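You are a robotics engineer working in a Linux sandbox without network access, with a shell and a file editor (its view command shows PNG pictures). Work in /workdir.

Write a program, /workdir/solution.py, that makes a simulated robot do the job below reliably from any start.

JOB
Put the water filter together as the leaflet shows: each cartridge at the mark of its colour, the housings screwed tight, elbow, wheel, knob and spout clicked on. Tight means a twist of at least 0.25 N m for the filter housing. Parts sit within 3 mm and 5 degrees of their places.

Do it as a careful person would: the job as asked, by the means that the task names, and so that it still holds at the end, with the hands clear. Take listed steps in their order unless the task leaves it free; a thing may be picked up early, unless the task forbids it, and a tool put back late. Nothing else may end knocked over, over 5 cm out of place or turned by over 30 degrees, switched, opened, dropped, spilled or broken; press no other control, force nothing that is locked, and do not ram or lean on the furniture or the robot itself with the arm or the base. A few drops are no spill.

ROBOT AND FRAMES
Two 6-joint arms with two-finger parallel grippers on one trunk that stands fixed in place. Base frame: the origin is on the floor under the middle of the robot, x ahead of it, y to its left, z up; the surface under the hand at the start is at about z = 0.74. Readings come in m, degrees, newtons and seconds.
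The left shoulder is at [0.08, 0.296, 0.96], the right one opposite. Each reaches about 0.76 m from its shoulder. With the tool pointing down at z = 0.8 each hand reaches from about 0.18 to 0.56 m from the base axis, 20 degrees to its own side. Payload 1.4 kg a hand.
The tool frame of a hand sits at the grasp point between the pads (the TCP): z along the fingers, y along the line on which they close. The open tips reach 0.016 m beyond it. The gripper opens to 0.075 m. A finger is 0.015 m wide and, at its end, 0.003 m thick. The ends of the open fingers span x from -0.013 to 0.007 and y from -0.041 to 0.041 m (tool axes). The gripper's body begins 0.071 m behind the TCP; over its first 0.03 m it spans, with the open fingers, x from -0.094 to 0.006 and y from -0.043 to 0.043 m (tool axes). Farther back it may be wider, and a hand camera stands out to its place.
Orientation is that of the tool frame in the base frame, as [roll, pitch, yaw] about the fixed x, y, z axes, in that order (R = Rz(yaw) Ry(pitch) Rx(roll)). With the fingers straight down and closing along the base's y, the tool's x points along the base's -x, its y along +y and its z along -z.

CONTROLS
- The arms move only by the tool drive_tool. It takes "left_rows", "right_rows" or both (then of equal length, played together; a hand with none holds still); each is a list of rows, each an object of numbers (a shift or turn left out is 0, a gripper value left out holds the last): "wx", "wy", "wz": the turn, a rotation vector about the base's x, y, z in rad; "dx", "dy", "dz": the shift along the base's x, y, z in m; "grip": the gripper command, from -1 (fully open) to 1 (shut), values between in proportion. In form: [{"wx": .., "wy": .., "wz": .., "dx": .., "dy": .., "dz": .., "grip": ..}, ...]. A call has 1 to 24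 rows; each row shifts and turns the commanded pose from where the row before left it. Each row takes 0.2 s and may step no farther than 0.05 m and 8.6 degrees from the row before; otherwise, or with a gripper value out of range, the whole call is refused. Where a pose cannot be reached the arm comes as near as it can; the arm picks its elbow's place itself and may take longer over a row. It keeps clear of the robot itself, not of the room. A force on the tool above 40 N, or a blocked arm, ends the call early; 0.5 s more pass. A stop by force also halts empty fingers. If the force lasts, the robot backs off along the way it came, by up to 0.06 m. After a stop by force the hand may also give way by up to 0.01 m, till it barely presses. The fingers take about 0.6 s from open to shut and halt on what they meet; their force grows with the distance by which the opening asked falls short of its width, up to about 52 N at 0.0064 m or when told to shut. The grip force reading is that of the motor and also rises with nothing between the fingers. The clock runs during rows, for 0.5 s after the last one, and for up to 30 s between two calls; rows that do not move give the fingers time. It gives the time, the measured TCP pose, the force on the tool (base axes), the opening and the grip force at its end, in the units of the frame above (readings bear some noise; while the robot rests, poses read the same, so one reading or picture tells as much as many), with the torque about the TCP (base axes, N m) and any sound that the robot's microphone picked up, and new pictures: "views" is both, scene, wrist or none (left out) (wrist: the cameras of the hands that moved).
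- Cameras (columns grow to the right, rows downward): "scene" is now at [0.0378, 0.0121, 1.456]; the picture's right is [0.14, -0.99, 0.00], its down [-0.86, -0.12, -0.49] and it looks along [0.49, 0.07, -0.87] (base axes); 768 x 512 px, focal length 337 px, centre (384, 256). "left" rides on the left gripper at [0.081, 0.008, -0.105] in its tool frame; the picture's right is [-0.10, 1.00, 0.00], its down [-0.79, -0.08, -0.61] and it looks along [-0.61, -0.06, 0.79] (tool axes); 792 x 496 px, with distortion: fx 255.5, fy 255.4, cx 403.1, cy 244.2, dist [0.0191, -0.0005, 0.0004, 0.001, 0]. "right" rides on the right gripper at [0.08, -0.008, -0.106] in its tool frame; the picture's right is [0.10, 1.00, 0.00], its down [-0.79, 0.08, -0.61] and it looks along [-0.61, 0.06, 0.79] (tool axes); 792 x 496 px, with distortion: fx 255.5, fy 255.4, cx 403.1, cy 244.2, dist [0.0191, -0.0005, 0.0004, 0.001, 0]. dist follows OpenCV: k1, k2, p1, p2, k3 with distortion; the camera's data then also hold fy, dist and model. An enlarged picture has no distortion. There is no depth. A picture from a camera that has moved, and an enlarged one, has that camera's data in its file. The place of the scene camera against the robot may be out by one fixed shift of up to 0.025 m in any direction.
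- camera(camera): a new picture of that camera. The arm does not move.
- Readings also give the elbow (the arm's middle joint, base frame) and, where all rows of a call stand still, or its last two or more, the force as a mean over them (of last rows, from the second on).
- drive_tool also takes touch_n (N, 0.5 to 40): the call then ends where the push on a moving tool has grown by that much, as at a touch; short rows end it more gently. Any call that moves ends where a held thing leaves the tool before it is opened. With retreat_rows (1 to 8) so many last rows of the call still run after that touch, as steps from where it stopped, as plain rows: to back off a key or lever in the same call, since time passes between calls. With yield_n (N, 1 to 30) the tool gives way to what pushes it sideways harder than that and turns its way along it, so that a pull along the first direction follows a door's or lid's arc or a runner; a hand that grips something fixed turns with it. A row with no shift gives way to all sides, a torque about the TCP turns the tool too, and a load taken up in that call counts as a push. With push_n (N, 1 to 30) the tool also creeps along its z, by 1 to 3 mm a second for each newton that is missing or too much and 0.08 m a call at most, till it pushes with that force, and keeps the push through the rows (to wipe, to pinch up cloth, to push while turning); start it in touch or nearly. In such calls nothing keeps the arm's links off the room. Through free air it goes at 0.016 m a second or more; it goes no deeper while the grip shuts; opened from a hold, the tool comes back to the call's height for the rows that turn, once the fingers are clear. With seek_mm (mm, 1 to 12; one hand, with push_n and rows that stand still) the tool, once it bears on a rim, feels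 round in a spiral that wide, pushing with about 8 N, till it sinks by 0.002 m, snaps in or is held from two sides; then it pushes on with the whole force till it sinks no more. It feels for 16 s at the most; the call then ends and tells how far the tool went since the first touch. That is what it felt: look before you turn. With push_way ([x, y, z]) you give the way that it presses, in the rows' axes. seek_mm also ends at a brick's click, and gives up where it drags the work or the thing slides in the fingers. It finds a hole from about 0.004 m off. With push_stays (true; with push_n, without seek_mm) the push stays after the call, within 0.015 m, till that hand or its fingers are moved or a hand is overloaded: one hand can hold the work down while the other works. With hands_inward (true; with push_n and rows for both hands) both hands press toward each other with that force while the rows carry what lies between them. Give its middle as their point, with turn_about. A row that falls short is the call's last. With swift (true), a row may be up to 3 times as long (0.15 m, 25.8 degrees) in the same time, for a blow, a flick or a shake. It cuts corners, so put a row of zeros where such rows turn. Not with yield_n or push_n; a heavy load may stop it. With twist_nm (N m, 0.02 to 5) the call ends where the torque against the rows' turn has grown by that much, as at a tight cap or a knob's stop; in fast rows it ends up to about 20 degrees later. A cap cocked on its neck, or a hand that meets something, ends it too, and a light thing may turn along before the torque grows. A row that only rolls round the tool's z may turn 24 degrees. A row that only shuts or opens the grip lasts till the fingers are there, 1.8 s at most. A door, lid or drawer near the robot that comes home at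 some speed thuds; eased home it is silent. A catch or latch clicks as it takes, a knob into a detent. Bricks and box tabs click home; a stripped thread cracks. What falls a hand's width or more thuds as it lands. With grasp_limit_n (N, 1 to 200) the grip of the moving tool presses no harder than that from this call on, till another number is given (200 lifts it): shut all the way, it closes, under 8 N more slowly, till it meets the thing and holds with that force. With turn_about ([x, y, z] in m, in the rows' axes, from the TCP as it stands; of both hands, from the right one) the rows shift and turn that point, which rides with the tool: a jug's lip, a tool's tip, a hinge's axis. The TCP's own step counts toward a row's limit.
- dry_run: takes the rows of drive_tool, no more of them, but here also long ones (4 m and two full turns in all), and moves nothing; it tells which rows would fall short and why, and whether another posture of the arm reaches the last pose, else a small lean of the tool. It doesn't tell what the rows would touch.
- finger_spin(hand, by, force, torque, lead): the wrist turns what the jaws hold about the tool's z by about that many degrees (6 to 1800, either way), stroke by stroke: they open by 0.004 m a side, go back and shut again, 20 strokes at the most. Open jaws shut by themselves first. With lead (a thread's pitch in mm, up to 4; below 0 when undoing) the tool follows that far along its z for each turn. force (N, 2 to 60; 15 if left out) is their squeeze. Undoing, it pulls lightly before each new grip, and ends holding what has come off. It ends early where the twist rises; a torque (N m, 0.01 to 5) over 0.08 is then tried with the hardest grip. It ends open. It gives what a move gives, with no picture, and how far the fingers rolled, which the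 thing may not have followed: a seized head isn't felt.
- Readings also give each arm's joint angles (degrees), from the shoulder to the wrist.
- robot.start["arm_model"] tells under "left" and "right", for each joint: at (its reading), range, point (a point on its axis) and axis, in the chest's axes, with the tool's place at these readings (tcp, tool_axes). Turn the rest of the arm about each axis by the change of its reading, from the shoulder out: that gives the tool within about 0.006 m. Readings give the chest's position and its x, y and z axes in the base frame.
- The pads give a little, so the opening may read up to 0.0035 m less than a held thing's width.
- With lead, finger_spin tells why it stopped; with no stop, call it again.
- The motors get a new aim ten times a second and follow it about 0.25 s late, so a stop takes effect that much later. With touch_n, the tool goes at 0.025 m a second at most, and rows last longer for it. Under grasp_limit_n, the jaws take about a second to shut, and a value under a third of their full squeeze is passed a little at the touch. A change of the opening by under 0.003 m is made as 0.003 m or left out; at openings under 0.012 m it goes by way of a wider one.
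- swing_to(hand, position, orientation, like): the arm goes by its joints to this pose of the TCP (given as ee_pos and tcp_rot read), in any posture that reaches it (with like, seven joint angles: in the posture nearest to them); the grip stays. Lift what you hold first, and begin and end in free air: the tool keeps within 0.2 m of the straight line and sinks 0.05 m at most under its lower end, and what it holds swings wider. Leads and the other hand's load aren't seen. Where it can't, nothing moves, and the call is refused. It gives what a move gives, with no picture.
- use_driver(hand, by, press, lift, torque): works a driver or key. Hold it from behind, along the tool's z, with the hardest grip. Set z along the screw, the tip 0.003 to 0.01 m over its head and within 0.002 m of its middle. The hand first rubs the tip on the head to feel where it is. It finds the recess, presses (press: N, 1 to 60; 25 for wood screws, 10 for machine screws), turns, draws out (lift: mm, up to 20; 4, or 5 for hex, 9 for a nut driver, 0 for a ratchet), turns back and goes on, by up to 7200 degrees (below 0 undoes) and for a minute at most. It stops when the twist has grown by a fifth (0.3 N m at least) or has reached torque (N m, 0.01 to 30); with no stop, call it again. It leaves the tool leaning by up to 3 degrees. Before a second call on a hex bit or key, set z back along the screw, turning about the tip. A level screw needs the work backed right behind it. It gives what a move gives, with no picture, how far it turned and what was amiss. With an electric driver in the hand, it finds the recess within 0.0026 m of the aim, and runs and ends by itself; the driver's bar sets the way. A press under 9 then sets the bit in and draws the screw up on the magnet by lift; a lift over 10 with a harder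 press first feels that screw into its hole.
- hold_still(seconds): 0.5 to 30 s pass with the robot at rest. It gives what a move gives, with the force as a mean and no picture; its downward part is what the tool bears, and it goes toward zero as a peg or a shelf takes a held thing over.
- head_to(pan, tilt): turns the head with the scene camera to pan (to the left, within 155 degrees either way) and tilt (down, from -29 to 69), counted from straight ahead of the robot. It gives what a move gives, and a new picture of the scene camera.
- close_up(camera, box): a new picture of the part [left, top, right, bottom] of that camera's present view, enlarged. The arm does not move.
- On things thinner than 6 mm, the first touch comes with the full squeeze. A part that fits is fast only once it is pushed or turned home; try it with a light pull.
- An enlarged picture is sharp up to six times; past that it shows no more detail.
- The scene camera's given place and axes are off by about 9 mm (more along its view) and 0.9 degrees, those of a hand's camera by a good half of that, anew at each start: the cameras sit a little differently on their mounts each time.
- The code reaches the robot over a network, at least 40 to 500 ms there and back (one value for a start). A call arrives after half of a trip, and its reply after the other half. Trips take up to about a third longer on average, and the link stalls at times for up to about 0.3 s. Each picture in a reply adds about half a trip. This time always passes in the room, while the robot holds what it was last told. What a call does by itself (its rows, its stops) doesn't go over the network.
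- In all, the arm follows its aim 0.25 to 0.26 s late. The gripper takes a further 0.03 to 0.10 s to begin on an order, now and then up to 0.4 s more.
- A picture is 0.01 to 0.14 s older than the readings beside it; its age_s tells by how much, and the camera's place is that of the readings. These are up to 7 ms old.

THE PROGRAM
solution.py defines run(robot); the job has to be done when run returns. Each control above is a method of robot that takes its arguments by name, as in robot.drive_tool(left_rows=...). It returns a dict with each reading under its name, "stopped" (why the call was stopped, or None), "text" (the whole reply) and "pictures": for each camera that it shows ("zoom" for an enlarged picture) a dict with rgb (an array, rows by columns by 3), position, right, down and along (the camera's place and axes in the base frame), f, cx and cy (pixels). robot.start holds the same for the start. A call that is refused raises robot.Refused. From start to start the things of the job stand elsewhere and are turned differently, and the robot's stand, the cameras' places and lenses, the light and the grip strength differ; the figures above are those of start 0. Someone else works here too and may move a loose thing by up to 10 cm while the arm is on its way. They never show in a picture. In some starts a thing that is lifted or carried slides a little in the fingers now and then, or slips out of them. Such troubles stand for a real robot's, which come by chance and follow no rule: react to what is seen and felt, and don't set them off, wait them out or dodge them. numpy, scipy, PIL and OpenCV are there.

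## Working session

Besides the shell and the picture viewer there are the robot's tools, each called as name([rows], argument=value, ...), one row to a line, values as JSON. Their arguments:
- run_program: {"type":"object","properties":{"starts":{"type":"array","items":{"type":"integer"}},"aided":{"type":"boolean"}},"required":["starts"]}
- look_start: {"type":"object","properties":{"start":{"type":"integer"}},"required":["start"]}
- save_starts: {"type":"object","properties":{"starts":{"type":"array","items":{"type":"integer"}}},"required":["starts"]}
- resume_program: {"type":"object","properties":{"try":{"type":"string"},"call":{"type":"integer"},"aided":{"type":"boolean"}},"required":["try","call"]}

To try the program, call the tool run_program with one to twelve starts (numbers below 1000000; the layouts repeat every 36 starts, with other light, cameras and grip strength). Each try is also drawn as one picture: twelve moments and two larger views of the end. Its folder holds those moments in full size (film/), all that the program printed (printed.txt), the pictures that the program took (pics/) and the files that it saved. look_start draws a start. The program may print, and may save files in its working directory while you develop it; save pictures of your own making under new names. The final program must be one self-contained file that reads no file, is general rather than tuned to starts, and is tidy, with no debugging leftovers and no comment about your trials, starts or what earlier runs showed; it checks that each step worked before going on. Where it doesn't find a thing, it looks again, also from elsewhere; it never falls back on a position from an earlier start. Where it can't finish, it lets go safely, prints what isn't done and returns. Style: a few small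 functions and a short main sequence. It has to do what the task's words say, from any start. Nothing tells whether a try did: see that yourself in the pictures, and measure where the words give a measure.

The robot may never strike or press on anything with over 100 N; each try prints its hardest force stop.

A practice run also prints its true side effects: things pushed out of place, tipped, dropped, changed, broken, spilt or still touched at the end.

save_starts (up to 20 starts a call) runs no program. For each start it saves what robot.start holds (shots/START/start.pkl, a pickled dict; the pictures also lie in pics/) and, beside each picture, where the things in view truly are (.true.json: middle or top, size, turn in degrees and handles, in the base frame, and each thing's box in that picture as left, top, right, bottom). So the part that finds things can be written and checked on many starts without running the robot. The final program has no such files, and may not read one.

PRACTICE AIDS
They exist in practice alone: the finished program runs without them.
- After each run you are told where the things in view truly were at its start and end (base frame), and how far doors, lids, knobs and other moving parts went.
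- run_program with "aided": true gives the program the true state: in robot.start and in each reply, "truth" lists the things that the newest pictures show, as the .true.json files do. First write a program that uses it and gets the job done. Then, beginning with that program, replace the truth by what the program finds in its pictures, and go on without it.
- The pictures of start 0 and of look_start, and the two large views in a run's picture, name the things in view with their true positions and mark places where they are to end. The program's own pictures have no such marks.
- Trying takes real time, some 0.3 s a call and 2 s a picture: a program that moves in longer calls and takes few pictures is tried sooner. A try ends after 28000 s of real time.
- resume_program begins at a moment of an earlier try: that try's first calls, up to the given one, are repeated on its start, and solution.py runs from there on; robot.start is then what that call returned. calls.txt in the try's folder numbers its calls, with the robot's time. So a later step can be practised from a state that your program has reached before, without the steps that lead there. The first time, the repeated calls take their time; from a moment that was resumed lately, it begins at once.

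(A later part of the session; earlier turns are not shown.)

```bash
cd /workdir && grep -v "fit \(find\|sight\)" runs/018_start80/log.txt | cut -c1-230 | head -70; echo; grep -v "fit \(find\|sight\)" runs/020_start3/log.txt | cut -c1-230 | head -50; grep -v "fit \(find\|sight\)" runs/018_start44/log.txt | cut -c1-200 | tail -32
```

```text
[0 0s] /workdir/runs/018_start80
[67 122s] take wheel left h0 l0
[70 128s]   fit look wheel share 0.87 n 128 at [290.36 314.05 739.89] step [-1.59 -0.19 -0.25] [ 0.11 -0.06  0.01] sd [0.27 0.16 0.65]
[72 131s]   fit look wheel share 0.89 n 114 at [289.98 314.05 739.76] step [-0.38 -0.01 -0.13] [ 0.03 -0.04 -0.  ] sd [0.29 0.08 0.53]
[74 135s] gripped wheel 26.5 52.1 err [1.73 0.45 0.28]
[77 138s]   fit look wheel share 0.75 n 81 at [287.3  315.16 786.28] step [-0.33  0.29 -0.87] [0.29 2.48 0.02] sd [0.42 0.12 0.58]
[77 138s] bring True h-1 l2
[79 141s]   fit look_at_base base share 0.95 n 193 at [442.77 118.59 739.68] step [-1.59 -0.43 -0.2 ] [0.02 0.11 0.05] sd [0.22 0.1  0.32]
[80 141s]   fit look wheel share 0.84 n 81 at [416.89 289.82 809.73] step [ 0.09 -0.   -0.08] [0.1  0.95 0.  ] sd [0.45 0.12 0.57]
[82 143s]   fit look_at_base base share 0.96 n 191 at [444.09 118.89 739.79] step [1.34 0.28 0.21] [ 0.06 -0.15 -0.04] sd [0.24 0.11 0.25]
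[83 143s]   fit look wheel share 0.85 n 81 at [417.19 288.2  787.28] step [-0.09 -0.    0.06] [0.07 0.07 0.  ] sd [0.4  0.12 0.48]
[85 146s] hover off [ 0.42 -0.09 10.37] tilt [ 0.   -0.1  -0.08] F [0.8, 0.2, 0.4] M [-0.04, -0.03, 0.01] w 26.5
[86 148s] down 6 off [-0.01  0.46  6.58] tilt [ 0.2  -0.1   0.02] F [-0.5, -1.0, 0.1] M [0.01, 0.05, 0.01] w 26.5
[87 149s] down 2 off [-0.77 -0.2   1.86] tilt [0.09 0.1  0.03] F [-3.8, 0.5, 0.4] M [-0.01, -0.03, 0.03] w 26.5
[88 150s] press 0 off [-0.47 -0.1   1.96] tilt [0.09 0.1  0.03] F [-0.1, -0.2, 0.2] M [0.01, -0.03, 0.01] w 26.5
[89 151s] press 2 off [ 0.03 -0.33  0.75] tilt [-0.01  0.09 -0.07] F [-2.6, -0.5, 1.1] M [-0.01, 0.04, -0.01] w 26.5
[90 152s] press 4 off [-0.37 -0.24 -0.05] tilt [-0.01  0.09  0.03] F [-2.0, 0.9, 4.5] M [0.01, 0.03, -0.01] w 26.5
[91 153s] press 7 off [-0.47 -0.24 -0.35] tilt [-0.01  0.09  0.03] F [1.0, 0.1, 7.3] M [-0.01, 0.04, 0.02] w 26.5
[92 154s] press 10 off [-0.47 -0.44 -0.96] tilt [-0.01  0.09  0.03] F [1.9, 0.1, 11.4] M [-0.03, -0.01, 0.0] w 26.5
[93 155s] press 14 off [-0.77 -0.58 -1.36] tilt [-0.11  0.09  0.03] F [0.3, 0.3, 12.5] M [-0.01, 0.01, 0.0] w 26.5
[94 156s]   !! drive_tool None {'heard': 'snap'}
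[94 156s] press 18 off [-1.3  -0.8  -2.57] tilt [-0.11  0.19  0.14] F [1.8, 0.0, 15.7] M [0.0, 0.29, 0.02] w 26.5
[95 157s] press 22 off [-0.1  -0.91 -2.79] tilt [-0.51  0.19 -0.06] F [-0.7, 0.1, 20.4] M [0.08, 0.2, -0.06] w 26.5
[96 158s] press 26 off [-1.91 -0.71 -3.08] tilt [-0.41  0.19  0.04] F [0.2, -0.7, 25.3] M [-0.02, 0.14, 0.01] w 26.5
[97 159s] press 30 off [-1.76 -1.58 -3.49] tilt [-0.6   0.08  0.03] F [-0.4, 0.0, 27.0] M [-0.02, 0.01, 0.03] w 26.5
[98 161s] relax off [ 0.02  0.14 -0.54] tilt [ 0.19  0.1  -0.17] F [5.6, 0.5, -1.0] M [-0.04, 0.26, -0.07] w 26.5
[100 164s] twist 10 off [-1.05  0.33 -0.78] tilt [0.09 0.13 9.24] F [1.1, 0.9, 0.3] M [-0.16, 0.07, -0.03] w 26.5
[101 166s] twist 20 off [-0.12  0.39 -0.71] tilt [ 0.1  -0.04 19.43] F [3.6, 1.1, 0.3] M [-0.13, 0.0, -0.09] w 26.5
[102 168s] twist 30 off [-1.27 -0.11 -0.83] tilt [ 0.   -0.11 29.44] F [0.0, 0.3, -0.6] M [-0.12, -0.12, -0.1] w 26.5
[104 174s] pull off [-0.19  0.4   0.07] tilt [ 0.1  -0.5   0.49] F [5.0, 0.9, -3.6] M [-0.13, 0.08, 0.08] w 26.5
[105 175s] relax off [ 0.14  0.47 -0.95] tilt [-0.   -0.31  0.41] F [1.2, 1.3, 0.9] M [-0.23, -0.02, 0.07] w 26.5
[108 179s]   fit look_at_base base share 0.95 n 184 at [444.49 119.73 739.97] step [-0.05  0.83 -0.13] [-0.1   0.    0.15] sd [0.21 0.1  0.31]
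[109 179s]   fit look wheel share 0.77 n 115 at [417.95 289.81 773.46] step [ 0.52  0.15 -0.47] [-0.39  0.94 -0.01] sd [0.37 0.09 0.69]
[109 179s] end off [ 0.03  0.88 -1.42] tilt [-0.95 -0.69  0.41] F [0.1, -0.3, -0.1] M [0.0, -0.02, 0.0] w 37.7
[109 179s] take knob left h-75 l20
[112 187s]   fit look knob share 0.70 n 121 at [ 252.9  -172.72  740.82] step [-0.4  -2.38  0.61] [-0.21 -0.25  0.01] sd [0.25 0.49 0.59]
[114 190s]   fit look knob share 0.72 n 123 at [ 252.62 -172.58  740.9 ] step [-0.29  0.15  0.08] [ 0.01 -0.04  0.  ] sd [0.13 0.48 0.43]
[117 196s] gripped knob 28.9 52.4 err [-0.81 -0.43  0.41]
[120 198s]   fit look knob share 0.91 n 96 at [ 251.59 -170.38  784.57] step [0.22 0.26 0.29] [0.07 0.44 0.  ] sd [0.14 0.48 0.31]
[120 198s] bring True h-45 l21
[122 204s]   fit look_at_base base share 0.90 n 206 at [445.02 119.23 740.2 ] step [ 0.87 -0.51  0.45] [-0.08 -0.01  0.12] sd [0.19 0.09 0.22]
[123 204s]   fit look knob share 0.88 n 95 at [414.44 -40.04 816.78] step [-0.18  0.16  0.13] [ 0.07  0.19 -0.  ] sd [0.32 0.38 0.31]
[125 206s]   fit look_at_base base share 0.93 n 180 at [445.16 119.34 740.06] step [-0.    0.15 -0.07] [-0.02  0.03 -0.06] sd [0.21 0.09 0.2 ]
[126 206s]   fit look knob share 0.84 n 95 at [417.79 -42.33 792.56] step [-0.02  0.06  0.04] [ 0.06 -0.05  0.  ] sd [0.31 0.36 0.3 ]
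[128 210s] hover off [ 0.28 -0.39 14.76] tilt [-0.11 -0.18  0.13] F [-1.1, 1.6, 0.1] M [0.02, -0.06, 0.07] w 28.9
[129 211s] down 10 off [ 0.34  0.02 10.85] tilt [-0.11 -0.17  0.13] F [-2.6, 1.5, -0.2] M [-0.02, -0.04, 0.04] w 28.9
[130 212s] down 6 off [-0.12 -0.49  6.72] tilt [-0.13  0.23  0.14] F [-0.8, 0.0, -0.8] M [0.01, 0.06, 0.01] w 28.9
[131 213s] press 0 off [ 1.18 -0.94  1.8 ] tilt [-0.06  0.17 -0.36] F [3.1, -1.8, -0.9] M [0.08, 0.03, -0.01] w 28.9
[132 214s] press 2 off [-0.11 -0.33  1.22] tilt [ 0.01  0.1  -0.26] F [2.4, -3.7, 3.4] M [0.02, 0.08, 0.0] w 28.9
[133 215s] press 4 off [-0.62 -0.73  0.31] tilt [-0.26  0.1  -0.33] F [-2.5, 2.2, 3.6] M [0.0, -0.04, 0.01] w 28.9
[134 216s] press 7 off [-0.08 -1.25 -0.31] tilt [-0.34  0.31 -0.29] F [-2.9, 2.4, 7.2] M [-0.05, -0.05, -0.01] w 28.9
[135 218s] press 10 off [-0.76 -1.28 -0.6 ] tilt [-0.4   0.24 -0.33] F [0.1, 0.3, 10.3] M [0.01, 0.04, -0.01] w 28.9
[136 219s] press 14 off [-1.65 -1.31 -1.4 ] tilt [-0.47  0.17 -0.16] F [-2.3, 2.2, 13.9] M [0.02, -0.06, -0.04] w 28.9
[137 220s]   !! drive_tool None {'heard': 'snap'}
[137 220s] press 18 off [-2.29 -1.97 -2.71] tilt [-0.61  0.31 -0.26] F [1.1, -3.6, 17.8] M [0.24, 0.02, 0.03] w 28.9
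[138 221s] press 22 off [-3.78 -3.56 -4.42] tilt [-0.83  0.65 -0.42] F [0.6, -1.3, 22.0] M [0.1, 0.08, 0.03] w 28.9
[139 222s] press 26 off [-5.15 -5.26 -5.95] tilt [-1.39  0.93 -0.49] F [-0.7, -0.7, 23.7] M [-0.03, -0.11, 0.01] w 28.9
[140 224s] press 30 off [ -6.6   -7.12 -11.19] tilt [-1.83  1.34 -0.38] F [0.4, -2.1, 28.2] M [0.11, -0.11, -0.03] w 28.9
[141 227s] relax off [-0.31 -0.05  0.02] tilt [-0.05  0.03 -0.4 ] F [-3.3, 2.0, -0.3] M [-0.03, -0.03, 0.05] w 28.9
[143 230s] twist 10 off [-0.21 -0.29 -0.11] tilt [-0.1  -0.11  8.67] F [-0.6, 1.1, 2.1] M [0.08, 0.02, -0.07] w 28.9
[144 232s] twist 20 off [-0.53 -0.09 -0.05] tilt [ 0.1  -0.3  18.37] F [-1.4, 0.9, -0.1] M [0.33, 0.13, -0.1] w 28.9
[145 234s] twist 30 off [-0.55 -0.23 -0.03] tilt [ 0.06 -0.08 28.55] F [-1.6, -0.7, 0.4] M [0.27, -0.02, -0.07] w 28.9
[147 240s] pull off [0.36 0.03 1.11] tilt [-0.13  0.1   0.4 ] F [-3.4, 2.9, -3.9] M [-0.21, -0.28, 0.08] w 28.9
[148 241s] relax off [ 0.17 -0.43  0.21] tilt [0.01 0.1  0.14] F [-0.2, -2.3, 1.6] M [0.27, 0.07, 0.0] w 28.9
[151 246s]   fit look_at_base base share 0.90 n 215 at [444.99 118.79 740.56] step [-0.24 -0.5   0.65] [-0.06 -0.03 -0.02] sd [0.23 0.11 0.25]
[152 246s]   fit look knob share 0.63 n 121 at [416.42 -40.72 776.12] step [ 0.35  0.41 -0.14] [0.36 0.19 0.  ] sd [0.4  0.42 0.59]
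[152 246s] end off [-0.31 -0.12  0.08] tilt [-0.18  0.46  0.14] F [-0.3, -1.1, -1.0] M [0.01, -0.01, -0.01] w 38.8
[152 246s] cpu 24.512296574

[0 0s] /workdir/runs/020_start3
[68 121s]   fit look spout share 0.74 n 124 at [ 608.82 -374.33  743.94] step [-2.13  0.26 -0.07] [ 0.01  0.06 -1.08] sd [1.04 0.61 0.47]
[70 124s]   fit look spout share 0.62 n 107 at [ 608.11 -375.57  744.23] step [-0.18 -1.05  0.24] [ 0.08 -0.03  0.78] sd [1.18 0.91 0.64]
[75 131s] gripped spout 17.0 58.8 err [-3.49  0.82  0.07]
[78 134s]   fit look spout share 0.84 n 87 at [ 595.67 -376.52  788.64] step [1.05 0.02 1.05] [-2.09  0.81 -0.93] sd [1.19 0.75 0.72]
[79 134s] neck at 75.0 [4.38]
[81 138s]   fit look_at_base base share 0.88 n 162 at [541.53 -53.34 739.49] step [-0.85  1.42 -0.37] [-0.09  0.19 -0.05] sd [0.58 0.31 0.46]
[82 138s]   fit look spout share 0.87 n 87 at [ 568.95 -217.05  820.42] step [ 0.08 -0.02  0.05] [-0.16  0.15  0.01] sd [1.14 1.03 0.72]
[84 141s]   fit look_at_base base share 0.89 n 175 at [541.59 -53.89 739.7 ] step [ 0.22 -0.58 -0.04] [0.09 0.   0.06] sd [0.29 0.19 0.23]
[85 141s]   fit look spout share 0.85 n 87 at [ 571.2  -212.82  802.08] step [-0.05  0.   -0.13] [-0.01  0.08  0.  ] sd [0.79 0.6  0.48]
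[90 147s] hover off [ 0.49  0.28 25.24] tilt [-0.    0.11  0.06] F [0.6, 0.3, -0.6] M [0.03, -0.01, -0.03] w 17.0
[91 148s] down 20 off [ 0.28  0.8  23.58] tilt [ 0.28 -0.47 -0.28] F [-0.4, -0.9, -0.5] M [0.01, -0.01, 0.01] w 17.0
[92 149s] down 15 off [ 0.78  1.52 18.96] tilt [ 0.47 -0.4  -0.28] F [1.1, -0.3, -0.5] M [0.02, 0.04, 0.0] w 17.0
[93 150s] down 10 off [ 0.37  1.19 13.7 ] tilt [ 0.35 -0.36 -0.21] F [1.4, 0.4, -0.2] M [0.02, 0.01, -0.03] w 17.0
[94 151s] down 5 off [0.57 1.19 8.82] tilt [ 0.35 -0.36 -0.21] F [-0.4, -0.8, -0.1] M [-0.02, 0.04, 0.01] w 17.0
[95 152s] down 0 off [0.29 1.2  3.54] tilt [ 0.35 -0.37 -0.21] F [0.8, 0.2, 0.8] M [0.01, 0.03, 0.0] w 17.0
[96 154s] down -5 off [-0.29  2.14  0.61] tilt [ 0.56 -0.37 -0.18] F [-0.2, -0.4, 1.8] M [0.01, 0.08, 0.01] w 17.0
[97 155s] down -10 off [-0.23  2.45  0.29] tilt [ 0.65 -0.34 -0.18] F [-1.3, 0.2, 4.6] M [-0.05, 0.23, -0.03] w 17.0
[98 156s] press 2 off [0.47 0.88 0.55] tilt [ 0.42 -0.26 -0.14] F [-0.8, 1.1, 0.3] M [0.02, -0.04, 0.01] w 17.0
[99 157s] press 5 off [ 1.21  0.07 -0.99] tilt [ 0.16 -0.41 -0.11] F [-1.3, 0.3, 3.1] M [-0.03, -0.09, -0.01] w 17.0
[100 158s] press 8 off [ 0.72 -0.64 -2.15] tilt [-0.03 -0.48 -0.1 ] F [2.3, 0.1, 7.0] M [0.04, 0.02, 0.02] w 17.0
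[101 160s] press 12 off [ 1.17 -3.05 -4.32] tilt [-0.57 -0.43  0.01] F [2.5, -0.4, 10.9] M [0.01, -0.01, -0.01] w 17.0
[102 162s]   !! drive_tool stopped in row 3 (right hand): the arm was blocked; the commanded pose is now the measured one {'stops so far': 1}
[102 162s] Traceback (most recent call last):
  File "solution.py", line 1515, in run
    try: _run(Recorder(robot))
         ~~~~^^^^^^^^^^^^^^^^^
  File "solution.py", line 1430, in run
    if n==3: spouttest(cell)
             ~~~~~~~~~^^^^^^
  File "solution.py", line 1418, in spouttest
    arm.press(goal(z),pt,-f*UP);state(arm,c,seat,'press %d'%f)
    ~~~~~~~~~^^^^^^^^^^^^^^^^^^
  File "solution.py", line 862, in press
    self.follow(through(self.aim, q + torques(self.name, q, force, point) / STIFFNESS), 0.4, free=False)
    ~~~~~~~~~~~^^^^^^^^^^^^^^^^^^^^^^^^^^^^^^^^^^^^^^^^^^^^^^^^^^^^^^^^^^^^^^^^^^^^^^^^^^^^^^^^^^^^^^^^^
  File "solution.py", line 840, in follow
    self.drive(np.array([np.interp(t, gone, column) for column in path.T]).T, **options)
    ~~~~~~~~~~^^^^^^^^^^^^^^^^^^^^^^^^^^^^^^^^^^^^^^^^^^^^^^^^^^^^^^^^^^^^^^^^^^^^^^^^^^
  File "solution.py", line 827, in drive
    raise Setback(f"the {self.name} arm was stopped: {reply['stopped']}")
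<run_path>.Setback: the right arm was stopped: stopped in row 3 (right hand): the arm was blocked; the commanded pose is now the measured one

[102 162s] cpu 20.309022537
[229 462s]   fit look_at_base base share 0.94 n 192 at [451.35 114.12 739.85] step [0.3  0.11 0.31] [ 0.05 -0.06 -0.03] sd [0.11 0.12 0.18]
[230 462s]   fit look housing share 0.66 n 217 at [451.4   44.47 778.04] step [ 0.38  0.71 -0.73] [-0.28  0.21  0.  ] sd [0.32 0.33 0.32]
[230 462s] after off [-0.42  0.16  3.31] tilt [-0.21 -0.28  0.  ] F [0.7, 1.3, 0.1] M [0.02, -0.04, -0.05] w 52.4
[233 470s] stroke 12 36.0
[234 473s]   h 15 [-1.05  0.64  1.45] [0.07 0.24 1.43] [-0.6, -0.5, 5.4] [-0.07, -0.16, 0.06]
[235 476s]   h -15 [-0.48  0.4   1.23] [0.1  0.25 2.01] [-2.0, -2.4, 4.3] [-0.08, -0.12, 0.25]
[236 480s]   h -45 [2.93 1.92 1.56] [-0.37  0.19  3.72] [0.9, -1.7, 1.6] [-0.07, 0.0, 0.72]
[240 485s]   fit look_at_base base share 0.94 n 190 at [450.82 113.89 739.54] step [-0.4  -0.19 -0.23] [-0.06  0.    0.11] sd [0.11 0.12 0.18]
[241 485s]   fit look housing share 0.67 n 218 at [450.99  44.3  777.27] step [ 0.36  0.67 -0.53] [-0.22  0.21  0.  ] sd [0.3  0.32 0.3 ]
[241 485s] after off [-0.44  0.14  2.78] tilt [-0.21 -0.22  0.  ] F [-0.6, -0.4, 0.5] M [-0.02, 0.0, -0.02] w 52.4
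[244 494s] stroke 13 36.4
[245 497s]   h 15 [1.79 8.03 2.21] [ 1.47 -1.34  4.3 ] [2.8, 0.3, 3.1] [0.03, 0.13, 0.74]
[246 500s]   h -15 [12.32 10.83  4.28] [ 2.39 -2.58  2.48] [5.4, 2.6, 0.0] [0.12, -0.04, 0.55]
[247 503s]   !! drive_tool stopped in row 6 (right hand): the held thing left the tool; the commanded pose is now the measured one {}
[247 503s] Traceback (most recent call last):
  File "solution.py", line 1485, in run
    try: _run(Recorder(robot))
         ~~~~^^^^^^^^^^^^^^^^^
  File "solution.py", line 1406, in run
    if n==44: housingtest(cell)
              ~~~~~~~~~~~^^^^^^
  File "solution.py", line 1393, in housingtest
    arm.follow(qs,0.5,free=False)
    ~~~~~~~~~~^^^^^^^^^^^^^^^^^^^
  File "solution.py", line 839, in follow
    self.drive(np.array([np.interp(t, gone, column) for column in path.T]).T, **options)
    ~~~~~~~~~~^^^^^^^^^^^^^^^^^^^^^^^^^^^^^^^^^^^^^^^^^^^^^^^^^^^^^^^^^^^^^^^^^^^^^^^^^^
  File "solution.py", line 826, in drive
    raise Setback(f"the {self.name} arm was stopped: {reply['stopped']}")
<run_path>.Setback: the right arm was stopped: stopped in row 6 (right hand): the held thing left the tool; the commanded pose is now the measured one

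[247 503s] cpu 27.73347139
```

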